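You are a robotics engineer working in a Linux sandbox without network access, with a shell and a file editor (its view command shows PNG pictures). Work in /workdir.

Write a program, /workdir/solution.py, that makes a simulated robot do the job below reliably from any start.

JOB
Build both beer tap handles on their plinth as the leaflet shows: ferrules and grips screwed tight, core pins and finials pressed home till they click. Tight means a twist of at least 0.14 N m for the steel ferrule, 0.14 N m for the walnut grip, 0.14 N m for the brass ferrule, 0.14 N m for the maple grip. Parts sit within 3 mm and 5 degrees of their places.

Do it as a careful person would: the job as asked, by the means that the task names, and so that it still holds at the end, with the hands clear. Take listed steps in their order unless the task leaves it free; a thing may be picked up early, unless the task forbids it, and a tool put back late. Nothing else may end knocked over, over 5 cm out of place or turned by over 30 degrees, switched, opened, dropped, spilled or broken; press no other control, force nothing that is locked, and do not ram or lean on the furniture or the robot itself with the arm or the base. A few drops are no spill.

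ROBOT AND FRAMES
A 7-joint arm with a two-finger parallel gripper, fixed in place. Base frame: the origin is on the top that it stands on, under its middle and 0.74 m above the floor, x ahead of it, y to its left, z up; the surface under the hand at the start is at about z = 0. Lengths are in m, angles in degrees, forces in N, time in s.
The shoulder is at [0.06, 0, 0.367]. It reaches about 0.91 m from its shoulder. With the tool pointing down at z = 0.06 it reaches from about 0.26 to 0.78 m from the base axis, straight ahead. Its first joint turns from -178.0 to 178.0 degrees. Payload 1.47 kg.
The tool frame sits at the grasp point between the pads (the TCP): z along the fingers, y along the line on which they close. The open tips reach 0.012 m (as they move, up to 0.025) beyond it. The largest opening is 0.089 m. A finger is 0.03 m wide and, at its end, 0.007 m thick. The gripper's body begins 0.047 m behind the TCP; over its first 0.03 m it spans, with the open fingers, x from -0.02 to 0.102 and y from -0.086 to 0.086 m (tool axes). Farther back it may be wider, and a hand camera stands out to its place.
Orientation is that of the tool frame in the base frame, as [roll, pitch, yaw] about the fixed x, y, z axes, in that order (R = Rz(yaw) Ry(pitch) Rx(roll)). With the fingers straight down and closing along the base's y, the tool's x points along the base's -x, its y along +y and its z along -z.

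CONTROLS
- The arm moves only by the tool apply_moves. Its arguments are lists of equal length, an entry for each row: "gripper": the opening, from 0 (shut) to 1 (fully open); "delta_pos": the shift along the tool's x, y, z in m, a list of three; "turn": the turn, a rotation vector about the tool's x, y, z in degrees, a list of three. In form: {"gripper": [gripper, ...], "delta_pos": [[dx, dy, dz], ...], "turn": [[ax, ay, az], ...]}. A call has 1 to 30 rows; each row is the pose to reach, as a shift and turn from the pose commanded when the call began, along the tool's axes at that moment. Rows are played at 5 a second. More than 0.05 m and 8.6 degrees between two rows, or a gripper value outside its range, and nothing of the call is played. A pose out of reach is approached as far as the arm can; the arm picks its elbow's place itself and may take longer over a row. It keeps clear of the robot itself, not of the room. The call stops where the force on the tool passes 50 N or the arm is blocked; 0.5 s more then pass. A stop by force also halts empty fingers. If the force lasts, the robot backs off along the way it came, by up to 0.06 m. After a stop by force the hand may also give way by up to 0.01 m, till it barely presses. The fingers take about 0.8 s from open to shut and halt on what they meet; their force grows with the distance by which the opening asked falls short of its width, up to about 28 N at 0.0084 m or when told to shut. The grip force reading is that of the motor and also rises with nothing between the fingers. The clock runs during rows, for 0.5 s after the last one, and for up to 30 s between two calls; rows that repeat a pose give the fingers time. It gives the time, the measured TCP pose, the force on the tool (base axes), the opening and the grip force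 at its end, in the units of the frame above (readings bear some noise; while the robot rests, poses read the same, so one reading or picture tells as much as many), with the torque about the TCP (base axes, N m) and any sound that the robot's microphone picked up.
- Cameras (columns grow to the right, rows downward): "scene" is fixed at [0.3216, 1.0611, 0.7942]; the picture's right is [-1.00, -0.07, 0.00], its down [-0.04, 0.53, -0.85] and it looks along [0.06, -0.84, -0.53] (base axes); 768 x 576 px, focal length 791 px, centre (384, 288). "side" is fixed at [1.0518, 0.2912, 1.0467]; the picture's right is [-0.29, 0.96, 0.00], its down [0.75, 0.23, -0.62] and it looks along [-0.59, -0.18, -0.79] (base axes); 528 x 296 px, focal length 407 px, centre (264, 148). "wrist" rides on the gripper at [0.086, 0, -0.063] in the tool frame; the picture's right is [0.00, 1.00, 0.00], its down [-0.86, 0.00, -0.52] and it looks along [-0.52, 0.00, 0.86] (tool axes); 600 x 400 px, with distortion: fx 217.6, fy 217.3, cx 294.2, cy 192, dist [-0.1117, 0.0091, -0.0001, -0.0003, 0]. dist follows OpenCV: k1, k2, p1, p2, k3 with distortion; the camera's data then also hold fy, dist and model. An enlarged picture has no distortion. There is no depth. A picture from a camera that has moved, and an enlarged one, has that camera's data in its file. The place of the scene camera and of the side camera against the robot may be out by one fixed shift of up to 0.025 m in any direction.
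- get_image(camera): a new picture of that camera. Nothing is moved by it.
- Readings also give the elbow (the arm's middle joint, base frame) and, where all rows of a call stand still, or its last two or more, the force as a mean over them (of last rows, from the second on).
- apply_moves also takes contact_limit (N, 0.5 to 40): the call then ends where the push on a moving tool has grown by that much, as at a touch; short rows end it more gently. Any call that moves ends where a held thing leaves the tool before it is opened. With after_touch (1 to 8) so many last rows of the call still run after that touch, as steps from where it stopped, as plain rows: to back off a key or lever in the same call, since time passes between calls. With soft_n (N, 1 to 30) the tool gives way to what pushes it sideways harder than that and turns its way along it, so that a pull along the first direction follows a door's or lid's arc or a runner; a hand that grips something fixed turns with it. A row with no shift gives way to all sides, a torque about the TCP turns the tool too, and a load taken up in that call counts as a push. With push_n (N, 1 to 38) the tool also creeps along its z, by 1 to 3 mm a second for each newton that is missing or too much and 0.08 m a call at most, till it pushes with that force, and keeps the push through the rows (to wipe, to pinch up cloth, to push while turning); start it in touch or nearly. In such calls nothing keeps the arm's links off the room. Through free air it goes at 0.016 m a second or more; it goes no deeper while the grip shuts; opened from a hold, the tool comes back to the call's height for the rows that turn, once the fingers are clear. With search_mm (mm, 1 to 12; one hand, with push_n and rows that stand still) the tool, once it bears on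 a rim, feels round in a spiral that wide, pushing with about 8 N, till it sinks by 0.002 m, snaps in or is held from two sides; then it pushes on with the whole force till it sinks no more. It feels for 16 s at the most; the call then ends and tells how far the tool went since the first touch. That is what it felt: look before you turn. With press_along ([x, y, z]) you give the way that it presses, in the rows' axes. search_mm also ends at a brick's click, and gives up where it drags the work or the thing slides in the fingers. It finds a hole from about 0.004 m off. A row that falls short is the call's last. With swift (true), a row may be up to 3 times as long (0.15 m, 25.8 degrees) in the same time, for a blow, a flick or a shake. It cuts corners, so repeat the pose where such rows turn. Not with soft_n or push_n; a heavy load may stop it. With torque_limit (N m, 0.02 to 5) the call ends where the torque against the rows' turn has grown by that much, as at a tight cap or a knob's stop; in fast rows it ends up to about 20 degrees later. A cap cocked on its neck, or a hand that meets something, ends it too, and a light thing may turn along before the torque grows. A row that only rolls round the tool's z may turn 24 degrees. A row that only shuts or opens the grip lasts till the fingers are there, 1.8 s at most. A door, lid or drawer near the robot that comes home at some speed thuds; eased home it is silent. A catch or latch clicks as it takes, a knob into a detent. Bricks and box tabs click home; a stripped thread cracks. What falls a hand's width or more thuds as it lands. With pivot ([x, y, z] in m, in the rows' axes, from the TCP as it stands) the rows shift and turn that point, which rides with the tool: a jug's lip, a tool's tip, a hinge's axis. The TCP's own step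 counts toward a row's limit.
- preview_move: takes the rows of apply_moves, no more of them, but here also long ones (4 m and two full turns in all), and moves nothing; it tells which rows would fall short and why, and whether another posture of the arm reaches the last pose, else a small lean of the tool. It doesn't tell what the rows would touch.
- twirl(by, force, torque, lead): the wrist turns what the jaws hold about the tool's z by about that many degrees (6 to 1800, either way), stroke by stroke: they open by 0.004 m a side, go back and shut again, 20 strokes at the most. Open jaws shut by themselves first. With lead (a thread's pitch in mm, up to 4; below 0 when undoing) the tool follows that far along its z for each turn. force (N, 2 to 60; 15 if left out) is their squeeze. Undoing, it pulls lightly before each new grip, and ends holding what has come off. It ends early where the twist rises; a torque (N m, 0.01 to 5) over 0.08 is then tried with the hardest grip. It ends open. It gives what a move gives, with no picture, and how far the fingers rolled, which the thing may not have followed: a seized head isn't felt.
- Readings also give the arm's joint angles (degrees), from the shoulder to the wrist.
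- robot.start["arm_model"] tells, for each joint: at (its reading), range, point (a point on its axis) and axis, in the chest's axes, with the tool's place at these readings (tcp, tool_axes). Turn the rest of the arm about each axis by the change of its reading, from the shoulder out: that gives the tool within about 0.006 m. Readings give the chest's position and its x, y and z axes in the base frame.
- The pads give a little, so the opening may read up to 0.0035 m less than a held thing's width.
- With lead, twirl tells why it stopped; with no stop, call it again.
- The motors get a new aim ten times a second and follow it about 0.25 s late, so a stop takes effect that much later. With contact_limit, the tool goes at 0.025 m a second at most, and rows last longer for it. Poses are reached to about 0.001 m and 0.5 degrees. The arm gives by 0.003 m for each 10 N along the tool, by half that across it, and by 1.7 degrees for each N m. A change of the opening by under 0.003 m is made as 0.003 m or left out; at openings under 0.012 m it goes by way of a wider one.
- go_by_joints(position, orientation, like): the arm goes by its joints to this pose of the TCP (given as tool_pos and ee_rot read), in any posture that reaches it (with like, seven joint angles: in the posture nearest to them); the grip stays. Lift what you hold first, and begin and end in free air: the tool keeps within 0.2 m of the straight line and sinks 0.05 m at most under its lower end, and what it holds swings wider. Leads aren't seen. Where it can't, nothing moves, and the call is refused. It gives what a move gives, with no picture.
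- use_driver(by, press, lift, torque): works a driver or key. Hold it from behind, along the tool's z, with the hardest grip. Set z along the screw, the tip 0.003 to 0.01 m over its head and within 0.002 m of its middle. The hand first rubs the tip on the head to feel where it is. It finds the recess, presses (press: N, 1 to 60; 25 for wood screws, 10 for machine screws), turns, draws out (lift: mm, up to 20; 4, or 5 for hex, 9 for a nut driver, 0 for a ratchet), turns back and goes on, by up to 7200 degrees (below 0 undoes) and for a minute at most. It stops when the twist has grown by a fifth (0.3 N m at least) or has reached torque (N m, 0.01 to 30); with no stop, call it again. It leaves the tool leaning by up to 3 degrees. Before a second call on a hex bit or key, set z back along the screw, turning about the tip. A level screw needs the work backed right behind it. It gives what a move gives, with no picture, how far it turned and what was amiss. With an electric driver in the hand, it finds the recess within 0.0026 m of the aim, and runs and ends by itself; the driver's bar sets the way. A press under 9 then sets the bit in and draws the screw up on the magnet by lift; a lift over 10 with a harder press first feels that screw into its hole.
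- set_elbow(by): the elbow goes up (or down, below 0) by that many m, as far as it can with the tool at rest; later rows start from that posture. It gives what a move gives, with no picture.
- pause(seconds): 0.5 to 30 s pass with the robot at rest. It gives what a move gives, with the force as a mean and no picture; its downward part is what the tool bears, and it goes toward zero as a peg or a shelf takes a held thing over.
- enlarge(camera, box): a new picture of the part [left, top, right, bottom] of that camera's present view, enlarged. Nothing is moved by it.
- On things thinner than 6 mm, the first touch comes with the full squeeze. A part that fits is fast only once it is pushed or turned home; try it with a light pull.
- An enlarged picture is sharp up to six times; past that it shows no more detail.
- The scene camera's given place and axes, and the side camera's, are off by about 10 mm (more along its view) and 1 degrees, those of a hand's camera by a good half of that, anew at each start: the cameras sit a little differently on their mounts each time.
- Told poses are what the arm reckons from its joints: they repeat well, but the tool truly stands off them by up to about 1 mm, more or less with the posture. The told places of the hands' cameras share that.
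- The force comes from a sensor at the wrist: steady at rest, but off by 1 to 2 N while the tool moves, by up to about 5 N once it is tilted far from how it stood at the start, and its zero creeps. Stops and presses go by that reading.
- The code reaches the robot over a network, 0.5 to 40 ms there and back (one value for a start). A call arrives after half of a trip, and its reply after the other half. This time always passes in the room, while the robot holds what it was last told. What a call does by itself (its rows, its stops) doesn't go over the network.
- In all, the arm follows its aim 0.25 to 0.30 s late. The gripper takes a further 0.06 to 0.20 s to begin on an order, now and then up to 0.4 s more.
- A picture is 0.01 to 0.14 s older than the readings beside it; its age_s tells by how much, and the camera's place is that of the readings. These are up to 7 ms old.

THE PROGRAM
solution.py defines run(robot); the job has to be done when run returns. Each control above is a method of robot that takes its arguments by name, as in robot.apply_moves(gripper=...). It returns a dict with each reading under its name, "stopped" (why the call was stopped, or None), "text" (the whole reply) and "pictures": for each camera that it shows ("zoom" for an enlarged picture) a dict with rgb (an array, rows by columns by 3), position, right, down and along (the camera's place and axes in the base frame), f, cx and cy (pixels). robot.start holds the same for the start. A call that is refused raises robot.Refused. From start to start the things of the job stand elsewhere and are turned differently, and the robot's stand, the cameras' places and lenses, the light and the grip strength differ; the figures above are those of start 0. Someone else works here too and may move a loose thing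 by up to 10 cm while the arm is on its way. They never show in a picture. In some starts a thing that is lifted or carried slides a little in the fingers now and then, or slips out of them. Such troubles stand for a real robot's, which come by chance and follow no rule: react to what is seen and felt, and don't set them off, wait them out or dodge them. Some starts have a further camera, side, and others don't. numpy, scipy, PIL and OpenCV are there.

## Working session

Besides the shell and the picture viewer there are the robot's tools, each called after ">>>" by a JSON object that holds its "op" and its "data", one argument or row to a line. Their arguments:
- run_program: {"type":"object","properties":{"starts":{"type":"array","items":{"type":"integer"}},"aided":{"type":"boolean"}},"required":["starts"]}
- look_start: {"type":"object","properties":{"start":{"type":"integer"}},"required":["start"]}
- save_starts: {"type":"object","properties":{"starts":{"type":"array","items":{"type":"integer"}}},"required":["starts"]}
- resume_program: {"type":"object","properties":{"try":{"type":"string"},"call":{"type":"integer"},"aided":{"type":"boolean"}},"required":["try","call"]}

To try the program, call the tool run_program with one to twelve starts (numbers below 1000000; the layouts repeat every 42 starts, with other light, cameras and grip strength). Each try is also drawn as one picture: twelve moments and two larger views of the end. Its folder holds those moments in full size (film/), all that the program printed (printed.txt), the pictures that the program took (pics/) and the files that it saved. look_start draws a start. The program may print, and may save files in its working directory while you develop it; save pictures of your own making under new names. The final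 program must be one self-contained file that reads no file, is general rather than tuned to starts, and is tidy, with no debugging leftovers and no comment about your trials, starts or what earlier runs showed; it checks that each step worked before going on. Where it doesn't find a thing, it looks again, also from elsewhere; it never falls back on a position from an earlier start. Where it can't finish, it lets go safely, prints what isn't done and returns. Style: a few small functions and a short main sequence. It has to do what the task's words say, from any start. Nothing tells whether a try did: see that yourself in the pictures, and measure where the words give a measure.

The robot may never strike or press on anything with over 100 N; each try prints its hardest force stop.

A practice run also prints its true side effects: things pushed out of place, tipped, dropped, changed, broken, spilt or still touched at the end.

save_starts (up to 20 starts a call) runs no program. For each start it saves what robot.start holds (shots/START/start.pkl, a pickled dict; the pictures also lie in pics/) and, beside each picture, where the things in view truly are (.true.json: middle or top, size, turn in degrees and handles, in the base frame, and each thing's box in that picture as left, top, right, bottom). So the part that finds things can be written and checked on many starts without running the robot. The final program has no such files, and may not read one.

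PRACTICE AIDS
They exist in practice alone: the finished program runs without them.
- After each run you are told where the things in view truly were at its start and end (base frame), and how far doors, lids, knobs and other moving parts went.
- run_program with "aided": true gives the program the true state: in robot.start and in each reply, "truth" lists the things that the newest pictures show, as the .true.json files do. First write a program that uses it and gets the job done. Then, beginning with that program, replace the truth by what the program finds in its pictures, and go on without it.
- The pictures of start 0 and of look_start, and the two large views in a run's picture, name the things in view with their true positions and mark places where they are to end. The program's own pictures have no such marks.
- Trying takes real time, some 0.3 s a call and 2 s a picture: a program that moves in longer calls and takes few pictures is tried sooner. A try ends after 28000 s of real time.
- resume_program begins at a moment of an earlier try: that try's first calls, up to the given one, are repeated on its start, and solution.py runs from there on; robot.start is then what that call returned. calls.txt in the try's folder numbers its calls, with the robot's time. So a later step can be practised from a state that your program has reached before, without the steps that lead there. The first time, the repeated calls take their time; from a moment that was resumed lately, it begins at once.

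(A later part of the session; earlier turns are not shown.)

```bash
cd /workdir; cat > tab.py <<'E'
import json,glob,collections,numpy as np,pickle
T=collections.defaultdict(dict)
for i in range(42):
    for f in glob.glob(f'shots/{i}/pics/*.true.json'):
        for t in json.load(open(f))['things']:
            T[t['name']][i]=t
for n,d in T.items():
    print('==',n,len(d),set(tuple(t['size']) for t in d.values()), set(k for t in d.values() for k in t))
    print('  '+' | '.join(f"{i}:{t.get('centre',t.get('top'))[0]:.2f},{t.get('centre',t.get('top'))[1]:.2f},{t.get('centre',t.get('top'))[2]*1000:.0f} t{t['tilt']}" for i,t in d.items()))
E
python3 tab.py
```

```text
== red collar 42 {(0.036, 0.036, 0.012)} {'tilt', 'yaw', 'foot_top_z', 'centre', 'name', 'box', 'size'}
  0:0.40,0.24,6 t0 | 1:0.36,0.28,6 t0 | 2:0.03,0.46,6 t0 | 3:0.65,0.12,6 t0 | 4:0.42,0.11,19 t4 | 5:0.60,-0.12,6 t0 | 6:0.39,-0.02,6 t0 | 7:0.48,0.41,6 t0 | 8:0.65,0.13,6 t0 | 9:0.62,0.19,6 t0 | 10:0.26,0.03,6 t0 | 11:0.34,0.03,6 t0 | 12:0.23,0.06,6 t0 | 13:0.64,0.05,16 t47 | 14:0.14,0.28,20 t0 | 15:0.06,0.37,6 t0 | 16:0.33,0.42,6 t0 | 17:0.16,-0.15,6 t0 | 18:0.26,0.08,6 t0 | 19:0.38,0.31,6 t0 | 20:0.21,0.62,6 t0 | 21:0.31,0.05,6 t0 | 22:0.33,-0.19,8 t6 | 23:0.25,0.44,20 t7 | 24:0.28,0.47,20 t7 | 25:0.62,-0.34,6 t0 | 26:0.41,0.28,6 t0 | 27:0.14,0.51,6 t0 | 28:0.28,0.12,6 t0 | 29:0.46,0.12,6 t0 | 30:0.24,0.36,20 t0 | 31:0.61,-0.12,6 t0 | 32:0.31,-0.24,6 t0 | 33:0.40,-0.02,20 t0 | 34:0.50,0.53,6 t0 | 35:0.39,0.15,20 t0 | 36:0.29,0.33,6 t0 | 37:0.45,0.15,19 t5 | 38:0.50,0.29,6 t0 | 39:0.44,-0.08,6 t0 | 40:0.59,-0.12,6 t0 | 41:0.17,0.54,13 t27
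== white collar 42 {(0.032, 0.032, 0.012)} {'tilt', 'yaw', 'foot_top_z', 'centre', 'name', 'box', 'size'}
  0:0.50,0.10,19 t6 | 1:0.19,0.17,6 t0 | 2:0.04,0.37,6 t0 | 3:0.50,-0.11,6 t0 | 4:0.34,0.05,6 t0 | 5:0.26,0.01,6 t0 | 6:0.26,0.03,6 t0 | 7:0.12,0.49,20 t0 | 8:0.27,0.09,6 t0 | 9:0.52,0.14,20 t0 | 10:0.10,0.44,6 t0 | 11:0.67,0.13,6 t0 | 12:-0.03,-0.17,6 t0 | 13:0.21,0.01,6 t0 | 14:0.27,0.43,6 t0 | 15:0.49,0.44,6 t0 | 16:0.35,0.21,6 t0 | 17:0.09,-0.38,6 t0 | 18:0.23,-0.02,6 t0 | 19:0.26,0.60,6 t0 | 20:0.20,0.27,6 t0 | 21:0.13,-0.39,6 t0 | 22:0.21,-0.22,6 t0 | 23:0.34,0.33,20 t0 | 24:0.12,0.49,14 t37 | 25:0.53,-0.11,6 t0 | 26:0.49,0.10,6 t0 | 27:0.18,0.20,18 t0 | 28:0.51,-0.16,6 t0 | 29:0.46,-0.12,6 t0 | 30:0.17,0.05,6 t0 | 31:0.40,0.10,20 t7 | 32:0.41,0.20,20 t0 | 33:0.54,0.06,6 t0 | 34:0.20,0.10,6 t0 | 35:0.29,0.02,6 t0 | 36:0.11,0.33,20 t0 | 37:0.72,-0.04,6 t0 | 38:0.48,-0.07,6 t0 | 39:0.42,-0.27,15 t43 | 40:0.46,0.04,20 t0 | 41:0.45,0.46,6 t0
== wooden barrel 42 {(0.04, 0.04, 0.042)} {'tilt', 'yaw', 'foot_top_z', 'centre', 'name', 'box', 'size'}
  0:0.35,-0.18,21 t0 | 1:0.41,0.10,21 t0 | 2:0.18,0.28,21 t0 | 3:0.65,0.02,21 t0 | 4:0.34,-0.22,21 t0 | 5:0.29,0.20,21 t0 | 6:0.51,0.16,21 t0 | 7:0.23,0.28,21 t0 | 8:0.47,-0.12,21 t0 | 9:0.37,0.12,21 t0 | 10:0.34,0.22,21 t0 | 11:0.22,-0.02,21 t0 | 12:0.33,-0.03,21 t0 | 13:0.54,0.10,35 t0 | 14:0.23,0.02,21 t0 | 15:0.44,0.20,21 t0 | 16:0.23,0.13,21 t0 | 17:0.42,-0.19,35 t0 | 18:0.50,0.02,21 t0 | 19:0.25,0.34,21 t0 | 20:0.31,0.46,35 t0 | 21:0.16,-0.10,20 t94 | 22:0.12,-0.29,21 t0 | 23:0.21,0.25,21 t0 | 24:0.32,0.67,21 t180 | 25:0.39,-0.22,21 t0 | 26:0.30,-0.03,21 t0 | 27:0.46,0.17,21 t0 | 28:0.12,-0.17,21 t0 | 29:0.55,0.02,20 t94 | 30:0.30,0.20,21 t0 | 31:0.26,0.09,21 t0 | 32:0.51,0.10,21 t0 | 33:0.23,-0.01,21 t0 | 34:0.18,0.46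,21 t0 | 35:0.33,-0.28,21 t0 | 36:0.37,0.32,21 t0 | 37:0.31,0.02,21 t0 | 38:0.32,0.16,21 t0 | 39:0.28,-0.20,35 t0 | 40:0.36,0.16,21 t0 | 41:0.43,0.59,21 t0
== black collar 42 {(0.036, 0.036, 0.012)} {'tilt', 'yaw', 'foot_top_z', 'centre', 'name', 'box', 'size'}
  0:0.20,-0.31,20 t0 | 1:0.32,-0.20,15 t39 | 2:0.40,-0.08,6 t0 | 3:0.09,-0.39,6 t0 | 4:0.15,-0.39,17 t47 | 5:0.33,-0.17,6 t0 | 6:0.09,-0.30,19 t3 | 7:0.22,-0.17,6 t0 | 8:0.13,-0.41,6 t0 | 9:0.28,-0.22,19 t4 | 10:0.33,0.48,20 t0 | 11:0.27,-0.06,6 t0 | 12:0.04,-0.20,6 t0 | 13:0.29,-0.44,6 t0 | 14:0.80,0.21,6 t0 | 15:0.21,0.04,6 t0 | 16:0.50,0.42,6 t0 | 17:0.40,-0.71,6 t0 | 18:0.08,-0.36,6 t0 | 19:0.37,0.15,6 t0 | 20:0.36,-0.09,6 t0 | 21:0.22,-0.42,6 t0 | 22:0.45,-0.68,6 t0 | 23:0.22,-0.24,6 t0 | 24:0.36,0.01,20 t0 | 25:0.20,-0.25,6 t0 | 26:0.35,-0.12,8 t6 | 27:0.73,0.40,6 t0 | 28:0.05,-0.33,17 t48 | 29:0.26,-0.25,20 t0 | 30:0.79,0.36,6 t0 | 31:0.25,-0.37,13 t27 | 32:0.45,-0.13,6 t0 | 33:0.33,-0.27,6 t0 | 34:0.27,-0.13,15 t42 | 35:0.02,-0.36,6 t0 | 36:0.68,0.16,19 t3 | 37:0.05,-0.27,6 t0 | 38:0.29,-0.15,9 t10 | 39:0.37,-0.36,6 t0 | 40:0.12,-0.52,6 t0 | 41:0.19,0.25,6 t0
== blue collar 41 {(0.032, 0.032, 0.012)} {'tilt', 'yaw', 'foot_top_z', 'centre', 'name', 'box', 'size'}
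  0:0.25,-0.19,20 t0 | 1:0.39,-0.22,6 t0 | 2:0.38,0.13,20 t0 | 3:0.21,-0.15,6 t0 | 4:0.47,-0.10,6 t0 | 5:0.23,-0.26,20 t0 | 6:0.34,-0.11,6 t0 | 7:0.21,0.09,6 t0 | 8:0.29,-0.01,6 t0 | 9:0.45,-0.12,6 t0 | 10:0.09,0.37,6 t0 | 11:0.39,-0.20,6 t0 | 12:-0.15,-0.31,6 t0 | 13:0.11,-0.32,14 t37 | 14:0.40,0.30,6 t0 | 15:0.19,0.21,6 t0 | 16:0.44,0.40,6 t0 | 17:0.23,-0.70,20 t0 | 18:0.32,-0.15,6 t0 | 19:0.43,0.15,6 t0 | 20:0.44,0.35,6 t0 | 21:0.42,-0.50,15 t45 | 22:0.41,-0.52,6 t0 | 23:0.15,0.05,6 t0 | 24:0.44,0.15,6 t0 | 25:0.39,-0.40,6 t0 | 26:0.39,-0.23,14 t39 | 27:0.33,0.22,6 t0 | 28:0.29,-0.27,6 t0 | 29:0.31,0.03,6 t0 | 30:0.44,0.21,6 t0 | 31:0.37,-0.20,6 t0 | 32:0.55,0.03,6 t0 | 33:0.18,-0.12,6 t0 | 35:0.28,-0.46,6 t0 | 36:0.43,0.30,6 t0 | 37:0.41,-0.20,6 t0 | 38:0.34,0.00,6 t0 | 39:0.17,-0.38,6 t0 | 40:0.31,-0.29,6 t0 | 41:0.40,0.35,6 t0
== wooden hop cone 42 {(0.041, 0.041, 0.042)} {'tilt', 'yaw', 'foot_top_z', 'centre', 'name', 'box', 'size'}
  0:0.28,-0.06,21 t0 | 1:0.31,0.07,21 t0 | 2:0.37,0.35,21 t0 | 3:0.30,0.08,21 t0 | 4:0.27,-0.03,21 t0 | 5:0.17,-0.18,22 t7 | 6:0.25,-0.23,21 t0 | 7:0.19,0.16,21 t0 | 8:0.23,-0.09,21 t0 | 9:0.41,-0.20,21 t0 | 10:0.42,0.64,21 t0 | 11:0.27,-0.37,21 t0 | 12:0.14,-0.42,21 t0 | 13:0.25,-0.29,35 t0 | 14:0.56,0.30,21 t0 | 15:0.37,0.13,21 t0 | 16:0.61,0.16,33 t0 | 17:0.19,-0.32,21 t0 | 18:0.22,-0.35,21 t0 | 19:0.24,0.18,21 t0 | 20:0.47,-0.01,21 t0 | 21:0.24,-0.29,21 t0 | 22:0.15,-0.47,33 t0 | 23:0.17,0.16,21 t0 | 24:0.37,0.12,35 t0 | 25:0.18,-0.43,21 t0 | 26:0.32,0.08,21 t0 | 27:0.43,0.40,21 t0 | 28:-0.13,-0.35,21 t0 | 29:0.30,-0.05,21 t0 | 30:0.42,0.41,21 t0 | 31:0.29,-0.23,21 t0 | 32:0.73,-0.27,21 t0 | 33:0.31,-0.04,21 t0 | 34:0.37,0.12,21 t0 | 35:0.21,-0.28,34 t5 | 36:0.40,0.10,21 t0 | 37:0.25,-0.06,21 t0 | 38:0.28,0.07,21 t0 | 39:0.23,-0.60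,33 t0 | 40:0.19,-0.45,35 t0 | 41:0.34,-0.07,21 t0
== steel ferrule 42 {(0.026, 0.026, 0.037)} {'tilt', 'yaw', 'foot_top_z', 'centre', 'name', 'box', 'size'}
  0:0.39,0.05,13 t90 | 1:0.48,0.24,16 t142 | 2:0.44,0.24,13 t90 | 3:0.53,0.12,27 t90 | 4:0.61,0.02,27 t90 | 5:0.41,-0.12,13 t90 | 6:0.23,0.11,13 t90 | 7:0.14,0.28,13 t90 | 8:0.42,0.03,13 t90 | 9:0.30,0.13,13 t90 | 10:0.19,0.47,13 t90 | 11:0.36,0.14,13 t90 | 12:0.42,-0.25,13 t90 | 13:0.39,0.17,13 t90 | 14:0.33,0.05,13 t90 | 15:0.37,0.33,13 t90 | 16:0.35,0.13,13 t90 | 17:0.35,-0.22,27 t90 | 18:0.39,-0.10,13 t90 | 19:0.13,0.56,13 t90 | 20:0.13,0.52,13 t90 | 21:0.40,0.01,13 t90 | 22:0.32,-0.07,27 t90 | 23:0.36,0.24,13 t90 | 24:0.20,0.41,13 t90 | 25:0.62,-0.27,13 t90 | 26:0.42,0.18,13 t90 | 27:0.25,0.31,13 t90 | 28:0.24,-0.33,13 t90 | 29:0.59,0.16,27 t90 | 30:0.08,0.39,13 t90 | 31:0.27,-0.07,13 t90 | 32:0.28,0.05,25 t90 | 33:0.25,0.07,13 t90 | 34:0.38,0.28,13 t90 | 35:0.60,-0.08,13 t90 | 36:0.32,0.09,13 t90 | 37:0.63,0.19,13 t90 | 38:0.53,-0.02,13 t90 | 39:0.21,-0.10,13 t90 | 40:0.47,-0.08,27 t90 | 41:0.13,0.43,13 t90
== walnut grip 42 {(0.034, 0.034, 0.062)} {'tilt', 'yaw', 'foot_top_z', 'centre', 'name', 'box', 'size'}
  0:0.26,0.02,16 t85 | 1:0.49,0.02,15 t85 | 2:0.25,0.41,15 t85 | 3:0.46,-0.09,16 t85 | 4:0.48,0.05,29 t85 | 5:0.64,0.14,16 t85 | 6:0.54,0.02,16 t85 | 7:0.21,0.38,30 t85 | 8:0.36,0.03,16 t85 | 9:0.31,0.01,16 t85 | 10:-0.11,0.27,16 t85 | 11:0.46,0.08,29 t84 | 12:0.20,-0.09,30 t85 | 13:0.56,-0.06,23 t104 | 14:0.28,0.28,15 t85 | 15:0.16,0.11,16 t85 | 16:0.17,0.15,16 t85 | 17:0.41,-0.43,16 t85 | 18:0.37,0.06,15 t85 | 19:0.11,0.26,16 t85 | 20:0.45,0.26,16 t85 | 21:0.37,-0.25,16 t85 | 22:0.44,-0.28,16 t85 | 23:0.26,0.51,15 t85 | 24:0.42,0.30,16 t85 | 25:0.22,-0.37,15 t85 | 26:0.58,0.09,28 t81 | 27:0.31,0.11,16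 t85 | 28:0.47,0.02,16 t85 | 29:0.63,0.24,26 t111 | 30:0.35,0.22,16 t85 | 31:0.33,0.03,30 t91 | 32:0.61,-0.02,16 t85 | 33:0.39,-0.21,16 t85 | 34:0.21,0.17,16 t85 | 35:0.49,0.09,30 t85 | 36:0.11,0.28,30 t88 | 37:0.43,0.24,16 t85 | 38:0.39,-0.13,15 t85 | 39:0.19,-0.18,29 t85 | 40:0.36,-0.05,15 t85 | 41:0.31,0.49,30 t85
== steel core pin 42 {(0.01, 0.01, 0.098)} {'tilt', 'yaw', 'foot_top_z', 'centre', 'name', 'box', 'size'}
  0:0.57,-0.02,63 t0 | 1:0.60,0.04,63 t0 | 2:0.43,0.50,63 t0 | 3:0.57,0.00,63 t0 | 4:0.57,0.00,63 t0 | 5:0.50,0.00,63 t0 | 6:0.48,0.06,63 t0 | 7:0.32,0.40,63 t0 | 8:0.57,0.00,63 t0 | 9:0.60,0.04,63 t0 | 10:0.01,0.28,63 t0 | 11:0.57,0.00,63 t0 | 12:0.31,-0.21,63 t0 | 13:0.57,0.01,63 t0 | 14:0.18,0.29,63 t0 | 15:0.40,0.42,63 t0 | 16:0.20,0.42,63 t0 | 17:0.40,-0.14,63 t0 | 18:0.60,0.07,63 t0 | 19:0.37,0.49,63 t0 | 20:0.37,0.48,63 t0 | 21:0.41,-0.10,63 t0 | 22:0.38,-0.08,63 t0 | 23:0.36,0.39,63 t0 | 24:0.34,0.52,63 t0 | 25:0.51,-0.40,63 t0 | 26:0.64,0.07,63 t0 | 27:0.17,0.38,63 t0 | 28:0.43,-0.14,63 t0 | 29:0.64,0.12,63 t0 | 30:0.18,0.42,63 t0 | 31:0.51,-0.07,63 t0 | 32:0.44,0.16,63 t0 | 33:0.50,-0.07,63 t0 | 34:0.42,0.39,63 t0 | 35:0.47,0.03,63 t0 | 36:0.18,0.34,63 t0 | 37:0.60,0.04,63 t0 | 38:0.60,0.04,63 t0 | 39:0.39,-0.20,63 t0 | 40:0.50,-0.07,63 t0 | 41:0.40,0.51,63 t0
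== steel finial 42 {(0.029, 0.029, 0.029)} {'tilt', 'yaw', 'foot_top_z', 'centre', 'name', 'box', 'size'}
  0:0.66,0.07,15 t180 | 1:0.58,0.22,15 t0 | 2:0.47,0.55,15 t0 | 3:0.48,0.15,28 t12 | 4:0.62,0.11,15 t0 | 5:0.30,0.07,15 t0 | 6:0.50,-0.03,15 t113 | 7:0.26,0.56,15 t141 | 8:0.53,0.18,15 t0 | 9:0.50,0.28,15 t0 | 10:0.30,0.27,15 t0 | 11:0.50,-0.04,15 t128 | 12:0.23,-0.40,15 t0 | 13:0.32,-0.01,15 t0 | 14:0.39,0.03,15 t0 | 15:0.35,0.54,15 t0 | 16:0.07,0.36,15 t0 | 17:0.23,-0.09,15 t0 | 18:0.45,0.20,27 t0 | 19:0.43,0.30,15 t0 | 20:0.45,0.53,15 t0 | 21:0.31,-0.11,29 t0 | 22:0.25,0.02,15 t0 | 23:0.34,0.09,15 t0 | 24:0.41,0.41,15 t0 | 25:0.49,-0.29,29 t0 | 26:0.65,0.23,15 t0 | 27:0.15,0.27,29 t0 | 28:0.19,-0.07,15 t0 | 29:0.35,0.18,15 t0 | 30:0.36,0.17,15 t0 | 31:0.31,0.15,15 t0 | 32:0.32,0.20,15 t0 | 33:0.46,-0.17,15 t0 | 34:0.34,0.50,15 t0 | 35:0.44,-0.08,15 t0 | 36:0.23,0.04,15 t0 | 37:0.42,-0.12,15 t0 | 38:0.45,0.26,15 t0 | 39:0.12,-0.26,15 t0 | 40:0.30,0.12,15 t0 | 41:0.23,0.60,15 t0
== brass ferrule 42 {(0.026, 0.026, 0.037)} {'tilt', 'yaw', 'foot_top_z', 'centre', 'name', 'box', 'size'}
  0:0.29,-0.24,27 t90 | 1:0.17,-0.31,13 t90 | 2:0.45,0.17,13 t90 | 3:0.38,-0.27,13 t90 | 4:0.41,0.00,13 t90 | 5:0.16,-0.04,13 t90 | 6:0.19,-0.02,13 t90 | 7:0.36,-0.15,13 t90 | 8:0.26,-0.36,13 t90 | 9:0.09,-0.26,13 t90 | 10:0.32,0.31,13 t90 | 11:0.35,-0.23,13 t90 | 12:0.08,-0.60,13 t90 | 13:0.33,0.06,13 t90 | 14:0.38,0.11,13 t90 | 15:0.41,-0.13,27 t90 | 16:0.54,0.35,13 t90 | 17:0.28,-0.66,27 t90 | 18:0.12,-0.31,13 t90 | 19:0.39,0.22,13 t90 | 20:0.22,0.18,13 t90 | 21:0.39,-0.42,13 t90 | 22:0.38,-0.23,13 t90 | 23:0.41,-0.11,13 t90 | 24:0.35,-0.06,13 t90 | 25:-0.04,-0.28,13 t90 | 26:0.12,-0.22,13 t90 | 27:0.71,0.45,13 t90 | 28:0.10,-0.54,13 t90 | 29:0.31,-0.30,16 t78 | 30:0.56,0.26,13 t90 |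 31:0.19,-0.12,13 t90 | 32:0.82,-0.24,13 t90 | 33:0.05,-0.31,27 t84 | 34:0.16,0.28,13 t90 | 35:0.35,-0.20,13 t90 | 36:0.72,0.30,13 t90 | 37:0.46,-0.09,13 t90 | 38:0.23,-0.30,27 t90 | 39:0.44,-0.34,13 t90 | 40:0.31,-0.22,13 t90 | 41:0.23,0.19,13 t90
== maple grip 42 {(0.034, 0.034, 0.062)} {'tilt', 'yaw', 'foot_top_z', 'centre', 'name', 'box', 'size'}
  0:0.17,-0.24,29 t84 | 1:0.26,-0.09,15 t85 | 2:0.46,0.02,16 t85 | 3:0.37,-0.16,15 t85 | 4:0.07,-0.32,15 t85 | 5:0.02,-0.33,16 t85 | 6:0.40,-0.13,16 t85 | 7:0.36,0.08,15 t85 | 8:0.26,-0.27,30 t85 | 9:0.21,-0.34,16 t85 | 10:0.30,0.65,16 t85 | 11:0.17,-0.40,16 t85 | 12:0.07,-0.44,28 t90 | 13:0.37,-0.15,16 t85 | 14:0.54,0.22,19 t78 | 15:0.22,0.17,16 t85 | 16:0.47,0.23,16 t85 | 17:0.38,-0.36,15 t85 | 18:0.32,-0.23,15 t85 | 19:0.40,-0.03,30 t89 | 20:0.37,0.19,15 t85 | 21:0.43,-0.34,16 t85 | 22:0.45,-0.44,16 t85 | 23:0.38,0.15,16 t85 | 24:0.26,0.16,15 t85 | 25:-0.12,-0.47,16 t85 | 26:0.44,-0.09,15 t85 | 27:0.56,0.33,23 t105 | 28:0.27,-0.38,15 t84 | 29:0.39,-0.22,16 t85 | 30:0.79,0.27,16 t85 | 31:0.03,-0.42,16 t85 | 32:0.39,-0.16,16 t85 | 33:0.06,-0.46,16 t85 | 34:0.39,0.19,16 t85 | 35:0.20,-0.14,16 t85 | 36:0.52,0.35,15 t85 | 37:0.26,-0.32,29 t85 | 38:0.18,-0.34,16 t85 | 39:0.33,-0.56,16 t85 | 40:-0.04,-0.36,16 t85 | 41:0.29,-0.08,16 t85
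== brass core pin 42 {(0.01, 0.01, 0.098)} {'tilt', 'yaw', 'foot_top_z', 'centre', 'name', 'box', 'size'}
  0:0.24,-0.27,63 t0 | 1:0.29,-0.28,63 t0 | 2:0.37,0.07,63 t0 | 3:0.26,-0.33,63 t0 | 4:0.21,-0.34,63 t0 | 5:0.20,-0.32,63 t0 | 6:0.16,-0.32,63 t0 | 7:0.40,-0.04,63 t0 | 8:0.25,-0.32,63 t0 | 9:0.29,-0.29,63 t0 | 10:0.33,0.58,63 t0 | 11:0.25,-0.32,63 t0 | 12:0.07,-0.51,63 t0 | 13:0.20,-0.32,63 t0 | 14:0.63,0.25,63 t0 | 15:0.41,-0.07,63 t0 | 16:0.67,0.34,63 t0 | 17:0.32,-0.67,63 t0 | 18:0.21,-0.28,63 t0 | 19:0.42,0.03,63 t0 | 20:0.42,0.06,63 t0 | 21:0.40,-0.57,63 t0 | 22:0.33,-0.55,63 t0 | 23:0.35,-0.07,63 t0 | 24:0.35,0.06,63 t0 | 25:0.07,-0.43,63 t0 | 26:0.32,-0.24,63 t0 | 27:0.64,0.31,63 t0 | 28:0.00,-0.41,63 t0 | 29:0.29,-0.26,63 t0 | 30:0.65,0.40,63 t0 | 31:0.18,-0.39,63 t0 | 32:0.70,-0.17,63 t0 | 33:0.14,-0.34,63 t0 | 34:0.36,-0.03,63 t0 | 35:0.22,-0.35,63 t0 | 36:0.64,0.22,63 t0 | 37:0.29,-0.27,63 t0 | 38:0.28,-0.28,63 t0 | 39:0.29,-0.64,63 t0 | 40:0.21,-0.40,63 t0 | 41:0.39,0.05,63 t0
== brass finial 42 {(0.028, 0.028, 0.032)} {'tilt', 'yaw', 'foot_top_z', 'centre', 'name', 'box', 'size'}
  0:0.10,-0.30,16 t0 | 1:0.32,-0.04,16 t0 | 2:0.19,0.33,16 t0 | 3:0.26,-0.01,16 t0 | 4:0.08,-0.21,28 t0 | 5:0.16,0.06,16 t0 | 6:0.12,-0.36,30 t0 | 7:0.29,0.07,19 t16 | 8:0.34,-0.26,16 t0 | 9:0.26,0.02,16 t0 | 10:0.50,0.59,16 t0 | 11:0.25,-0.23,30 t0 | 12:0.01,-0.61,16 t0 | 13:0.40,-0.21,16 t0 | 14:0.71,0.28,16 t0 | 15:0.46,0.00,14 t90 | 16:0.71,0.33,30 t0 | 17:0.20,-0.44,16 t0 | 18:0.19,0.06,16 t0 | 19:0.37,0.07,28 t0 | 20:0.24,-0.06,16 t0 | 21:0.45,-0.62,16 t0 | 22:0.36,-0.31,16 t0 | 23:0.23,0.01,16 t0 | 24:0.14,0.32,16 t0 | 25:0.30,-0.12,16 t0 | 26:0.23,-0.31,16 t0 | 27:0.39,0.22,16 t0 | 28:-0.12,-0.27,28 t0 | 29:0.22,-0.29,30 t0 | 30:0.48,0.39,16 t0 | 31:0.17,-0.22,16 t0 | 32:0.69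,-0.10,16 t0 | 33:0.27,-0.31,16 t0 | 34:0.32,-0.10,30 t8 | 35:0.20,-0.02,16 t0 | 36:0.50,0.14,16 t0 | 37:0.34,-0.23,30 t0 | 38:0.38,-0.20,16 t0 | 39:0.42,-0.52,16 t0 | 40:0.04,-0.41,16 t0 | 41:0.33,0.15,16 t0
== barrel handle rack 27 {(0.14, 0.24, 0.04)} {'tilt', 'yaw', 'foot_top_z', 'centre', 'name', 'box', 'size'}
  0:0.50,0.06,20 t0 | 1:0.54,0.11,20 t0 | 3:0.50,0.07,20 t0 | 4:0.50,0.07,20 t0 | 6:0.41,0.12,20 t0 | 7:0.23,0.43,20 t0 | 8:0.50,0.07,20 t0 | 9:0.54,0.11,20 t0 | 11:0.50,0.07,20 t0 | 12:0.24,-0.14,20 t0 | 16:0.20,0.32,20 t0 | 17:0.30,-0.16,20 t0 | 18:0.52,0.12,20 t0 | 21:0.32,-0.10,20 t0 | 22:0.28,-0.07,20 t0 | 23:0.26,0.41,20 t0 | 24:0.25,0.52,20 t0 | 25:0.51,-0.30,20 t0 | 31:0.44,-0.00,20 t0 | 32:0.37,0.09,20 t0 | 33:0.43,0.00,20 t0 | 34:0.33,0.39,20 t0 | 35:0.40,0.10,20 t0 | 38:0.54,0.11,20 t0 | 39:0.29,-0.20,20 t0 | 40:0.43,0.00,20 t0 | 41:0.30,0.51,20 t0
== hop handle rack 16 {(0.14, 0.24, 0.04)} {'tilt', 'yaw', 'foot_top_z', 'centre', 'name', 'box', 'size'}
  2:0.28,0.07,20 t0 | 5:0.12,-0.26,20 t0 | 13:0.15,-0.23,20 t0 | 14:0.62,0.15,20 t0 | 15:0.31,-0.08,20 t0 | 16:0.66,0.24,20 t0 | 19:0.32,0.04,20 t0 | 20:0.32,0.07,20 t0 | 26:0.25,-0.17,20 t0 | 27:0.64,0.22,20 t0 | 28:-0.04,-0.33,20 t0 | 29:0.21,-0.21,20 t0 | 30:0.65,0.30,20 t0 | 32:0.64,-0.24,20 t0 | 36:0.64,0.12,20 t0 | 37:0.21,-0.21,20 t0
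== tap handle leaflet 27 {(0.42, 0.193, 0.265)} {'tilt', 'yaw', 'foot_top_z', 'centre', 'name', 'box', 'size'}
  2:0.58,0.29,133 t0 | 3:0.55,-0.27,133 t0 | 4:0.54,-0.27,133 t0 | 5:0.41,-0.33,133 t0 | 7:0.56,0.13,133 t0 | 9:0.58,-0.23,133 t0 | 11:0.54,-0.27,133 t0 | 13:0.56,-0.26,133 t0 | 15:0.58,0.18,133 t0 | 17:0.57,-0.41,133 t0 | 18:0.50,-0.24,133 t0 | 19:0.58,0.28,133 t0 | 20:0.58,0.26,133 t0 | 21:0.58,-0.32,133 t0 | 22:0.58,-0.32,133 t0 | 23:0.52,0.14,133 t0 | 25:0.28,-0.58,133 t0 | 26:0.59,-0.22,133 t0 | 28:0.39,-0.42,133 t0 | 29:0.64,-0.16,133 t0 | 30:0.46,0.57,133 t0 | 31:0.45,-0.36,133 t0 | 33:0.50,-0.32,133 t0 | 37:0.57,-0.24,133 t0 | 38:0.53,-0.28,133 t0 | 39:0.58,-0.42,133 t0 | 40:0.46,-0.35,133 t0
```

```bash
cd /workdir; cat > solution.py <<'E'
import numpy as np, cv2, pickle
def run(robot):
    print(dir(robot))
    print({k:v for k,v in robot.start.items() if k not in ('pictures','truth')})
    print(robot.start.get('truth'))
    boxes=[[90,70,400,360],[100,150,228,246],[200,110,328,206],[250,80,378,176],[130,200,258,296],[230,170,358,266],[150,270,278,366],[260,190,388,286],[310,280,450,385],[330,370,458,466],[310,240,438,336],[380,190,508,286],[140,290,268,386]]
    for i,b in enumerate(boxes):
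        r=robot.enlarge(camera='scene',box=b)
        if i==0: print(r['text'], {a:(b.shape if hasattr(b,'shape') and b.ndim>1 else b) for a,b in r['pictures']['zoom'].items()})
    r=robot.enlarge(camera='wrist',box=[200,100,400,233])
    print(r['text'], {a:(b.shape if hasattr(b,'shape') and b.ndim>1 else b) for a,b in r['pictures']['zoom'].items()})
    r=robot.enlarge(camera='wrist',box=[0,0,600,400])
    print(r['text'], {a:(b.shape if hasattr(b,'shape') and b.ndim>1 else b) for a,b in r['pictures']['zoom'].items()})
    r=robot.apply_moves(gripper=[1],delta_pos=[[0,0,0.01]],turn=[[0,0,0]])
    print({k:v for k,v in r.items() if k not in ('pictures','truth')}, r['pictures'].keys())
    r=robot.preview_move(gripper=[1],delta_pos=[[0.9,0,0.01]],turn=[[0,0,0]])
    print({k:v for k,v in r.items() if k not in ('pictures','truth')})
E
```

```text
(no output)
```

>>> {"op": "run_program", "data": {
  "starts": [2],
  "aided": true
}}

```text
start 2: the program ran to its end; ended at 1 s after 17 calls; force stops 0; side effects: none; picture: runs/004_start2/film.png
truly, at the start (base frame, m): red collar middle [0.033, 0.464, 0.006], turned -12.0 degrees; white collar middle [0.036, 0.368, 0.006], turned 105.0 degrees; wooden barrel middle [0.182, 0.278, 0.021], turned -63.0 degrees; black collar middle [0.398, -0.076, 0.006], turned 135.0 degrees; blue collar middle [0.384, 0.134, 0.02], turned 102.0 degrees; wooden hop cone middle [0.368, 0.352, 0.021], turned 57.0 degrees; steel ferrule middle [0.438, 0.242, 0.013], turned -176.0 degrees; walnut grip middle [0.248, 0.41, 0.015], turned -125.0 degrees; steel core pin middle [0.434, 0.503, 0.063], turned 87.0 degrees; steel finial middle [0.474, 0.554, 0.015], turned -87.0 degrees; brass ferrule middle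 [0.447, 0.17, 0.013], turned -34.0 degrees; maple grip middle [0.455, 0.018, 0.016], turned 153.0 degrees; brass core pin middle [0.373, 0.071, 0.063], turned 92.0 degrees; brass finial middle [0.19, 0.334, 0.016], turned -13.0 degrees; hop handle rack middle [0.275, 0.067, 0.02], turned -88.0 degrees; tap handle leaflet middle [0.582, 0.29, 0.133], turned -89.0 degrees
truly, at the end (base frame, m): red collar middle [0.033, 0.464, 0.006], turned -12.0 degrees; white collar middle [0.036, 0.368, 0.006], turned 105.0 degrees; wooden barrel middle [0.182, 0.278, 0.021], turned -63.0 degrees; black collar middle [0.398, -0.076, 0.006], turned 135.0 degrees; blue collar middle [0.384, 0.134, 0.02], turned 102.0 degrees; wooden hop cone middle [0.368, 0.352, 0.021], turned 57.0 degrees; steel ferrule middle [0.438, 0.242, 0.013], turned -176.0 degrees; walnut grip middle [0.248, 0.41, 0.015], turned -125.0 degrees; steel core pin middle [0.434, 0.503, 0.063], turned 87.0 degrees; steel finial middle [0.474, 0.554, 0.015], turned -87.0 degrees; brass ferrule middle [0.447, 0.17, 0.013], turned -34.0 degrees; maple grip middle [0.455, 0.018, 0.016], turned 153.0 degrees; brass core pin middle [0.373, 0.071, 0.063], turned 92.0 degrees; brass finial middle [0.19, 0.334, 0.016], turned -13.0 degrees; hop handle rack middle [0.275, 0.067, 0.02], turned -88.0 degrees; tap handle leaflet middle [0.582, 0.29, 0.133], turned -89.0 degrees
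_z': [0.0, 0.032]}, {'name': 'hop handle rack', 'centre': [0.275, 0.067, 0.02], 'size': [0.14, 0.24, 0.04], 'yaw': -88.0, 'tilt': 0, 'foot_top_z': [0.0, 0.04]}, {'name': 'tap handle leaflet', 'centre': [0.582, 0.29, 0.133], 'size': [0.42, 0.193, 0.265], 'yaw': -89.0, 'tilt': 0, 'foot_top_z': [0.0, 0.265]}]
1.99 times; it has an f, cx and cy of its own {'position': array([-0.2619,  0.8635,  0.6981]), 'right': array([-0.7485, -0.6632,  0.    ]), 'down': array([-0.3978,  0.4489, -0.8001]), 'along': array([ 0.5306, -0.5989, -0.5998]), 'f': 1393.5, 'cx': 660.1, 'cy': 433.0, 'age_s': 0.113, 'rgb': (576, 768, 3)}
2.84 times; it has an f, cx and cy of its own {'position': array([0.3042, 0.0217, 0.4149]), 'right': array([-8.e-04,  1.e+00,  7.e-04]), 'down': array([8.554e-01, 3.000e-04, 5.180e-01]), 'along': array([ 0.518 ,  0.001 , -0.8554]), 'f': 618.4, 'cx': 281.6, 'cy': 275.2, 'age_s': 0.121, 'rgb': (396, 600, 3)}
0.65 times; it has an f, cx and cy of its own {'position': array([0.3042, 0.0217, 0.4149]), 'right': array([-8.e-04,  1.e+00,  7.e-04]), 'down': array([8.554e-01, 3.000e-04, 5.180e-01]), 'along': array([ 0.518 ,  0.001 , -0.8554]), 'f': 141.4, 'cx': 293.4, 'cy': 190.0, 'age_s': 0.095, 'rgb': (396, 600, 3)}
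{'stopped': None, 'text': "clock: 1.4\ntool_pos: [0.3913, 0.0222, 0.3423]\nee_rot: [-180.0, 0.0, -180.0]\nforce: [0.2, -0.2, 0.2]\nft_torque: [0.02, 0.03, 0.0]\ngrip_width: 0.0888\ngrasp_force: 0.1\njoint angles: [58.0, -40.6, -44.0, 139.0, -28.0, 74.6, -150.2]\nelbow: [0.005, -0.157, 0.6141]\njoints allow a turn about the tool's z of: [360.0, -70.0]\nchest position: [-0.0, -0.0001, 0.367]\nchest axes: [[1.0, 0.0, 0.0], [0.0, 1.0, 0.0], [0.0, 0.0, 1.0]]", 'clock': 1.4, 'tool_pos': [0.3913, 0.0222, 0.3423], 'ee_rot': [-180.0, 0.0, -180.0], 'force': [0.2, -0.2, 0.2], 'ft_torque': [0.02, 0.03, 0.0], 'grip_width': 0.0888, 'grasp_force': 0.1, 'joint angles': [58.0, -40.6, -44.0, 139.0, -28.0, 74.6, -150.2], 'elbow': [0.005, -0.157, 0.6141], "joints allow a turn about the tool's z of": [360.0, -70.0], 'chest position': [-0.0, -0.0001, 0.367], 'chest axes': [[1.0, 0.0, 0.0], [0.0, 1.0, 0.0], [0.0, 0.0, 1.0]]} dict_keys([])
{'stopped': None, 'text': "would fall short: row 1 (row 1: the arm would meet the robot's body; short by 0.728 m and 0.0 degrees; another posture of the arm reaches the last pose)", 'would fall short': "row 1 (row 1: the arm would meet the robot's body; short by 0.728 m and 0.0 degrees; another posture of the arm reaches the last pose)"}
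```

```bash
cd /workdir; ls -R runs/004_start2 | head -60; head -c 1500 runs/004_start2/printed.txt; cat runs/004_start2/calls.txt
```

```text
runs/004_start2:
calls.txt
film
film.png
pics
printed.txt
solution.py

runs/004_start2/film:
00_0s.png
01_0s.png
02_0s.png
03_0s.png
04_0s.png
05_0s.png
06_1s.png
07_1s.png
08_1s.png
09_1s.png
10_1s.png
11_1s.png

runs/004_start2/pics:
000_scene.json
000_scene.png
000_side.json
000_side.png
000_wrist.json
000_wrist.png
001_zoom.json
001_zoom.png
002_zoom.json
002_zoom.png
003_zoom.json
003_zoom.png
004_zoom.json
004_zoom.png
005_zoom.json
005_zoom.png
006_zoom.json
006_zoom.png
007_zoom.json
007_zoom.png
008_zoom.json
008_zoom.png
009_zoom.json
009_zoom.png
010_zoom.json
010_zoom.png
011_zoom.json
011_zoom.png
012_zoom.json
012_zoom.png
013_zoom.json
013_zoom.png
014_zoom.json
014_zoom.png
015_zoom.json
015_zoom.png
['Refused', '__class__', '__delattr__', '__dict__', '__dir__', '__doc__', '__eq__', '__firstlineno__', '__format__', '__ge__', '__getattr__', '__getattribute__', '__getstate__', '__gt__', '__hash__', '__init__', '__init_subclass__', '__le__', '__lt__', '__module__', '__ne__', '__new__', '__reduce__', '__reduce_ex__', '__repr__', '__setattr__', '__sizeof__', '__static_attributes__', '__str__', '__subclasshook__', '__weakref__', '_answer', '_n', 'start']
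{'stopped': None, 'text': 'clock: 0.0\ntool_pos: [0.3913, 0.0224, 0.3518]\nee_rot: [-180.0, 0.0, -180.0]\nforce: [0.0, 0.0, 0.0]\nft_torque: [0.0, 0.0, 0.0]\ngrip_width: 0.0888\ngrasp_force: 0.0\njoint angles: [58.1, -40.9, -43.3, 137.7, -27.5, 76.2, -150.3]\nelbow: [0.0041, -0.1572, 0.6129]\nchest position: [-0.0, -0.0001, 0.367]\nchest axes: [[1.0, 0.0004, 0.0], [-0.0004, 1.0, 0.0], [0.0, 0.0, 1.0]]', 'clock': 0.0, 'tool_pos': [0.3913, 0.0224, 0.3518], 'ee_rot': [-180.0, 0.0, -180.0], 'force': [0.0, 0.0, 0.0], 'ft_torque': [0.0, 0.0, 0.0], 'grip_width': 0.0888, 'grasp_force': 0.0, 'joint angles': [58.1, -40.9, -43.3, 137.7, -27.5, 76.2, -150.3], 'elbow': [0.0041, -0.1572, 0.6129], 'chest position': [-0.0, -0.0001, 0.367], 'chest axes': [[1.0, 0.0004, 0.0], [-0.0004, 1.0, 0.0], [0.0, 0.0, 1.0]], 'arm_model': {'at': [58.05, -40.94, -43.26, 137.72, -27.53, 76.22, -150.28], 'range': [[-175.0, 175.0], [-116.0, 118.0], [-175.0, 175.0], [-3.0, 181.0], [-175.0, 175.0], [-95.0, 178.0], [-175.0, 175.0]], 'point': [[0.06, 0.0, 0.0], [0.1 0.1 s enlarge
2 0.1 s enlarge
3 0.1 s enlarge
4 0.2 s enlarge
5 0.2 s enlarge
6 0.3 s enlarge
7 0.3 s enlarge
8 0.3 s enlarge
9 0.4 s enlarge
10 0.5 s enlarge
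11 0.5 s enlarge
12 0.6 s enlarge
13 0.6 s enlarge
14 0.6 s enlarge
15 0.7 s enlarge
16 1.4 s apply_moves
17 1.5 s preview_move
```

```bash
cd /workdir; cat > mont.py <<'E'
import sys,cv2,numpy as np
def mont(ims,cols,out,scale=1):
    h=max(i.shape[0] for i in ims); w=max(i.shape[1] for i in ims)
    rows=-(-len(ims)//cols)
    M=np.zeros((rows*h,cols*w,3),np.uint8)
    for k,i in enumerate(ims):
        M[k//cols*h:k//cols*h+i.shape[0],k%cols*w:k%cols*w+i.shape[1]]=i
    if scale!=1: M=cv2.resize(M,None,fx=scale,fy=scale,interpolation=cv2.INTER_AREA if scale<1 else cv2.INTER_CUBIC)
    cv2.imwrite(out,M)
if __name__=='__main__':
    mont([cv2.imread(f) for f in sys.argv[4:]],int(sys.argv[2]),sys.argv[1],float(sys.argv[3]))
E
p=runs/004_start2/pics; python3 mont.py v/a.png 3 1 $p/00[2-7]_zoom.png; python3 mont.py v/b.png 3 1 $p/0{08,09,10,11,12,13}_zoom.png
```

```text
(no output)
```

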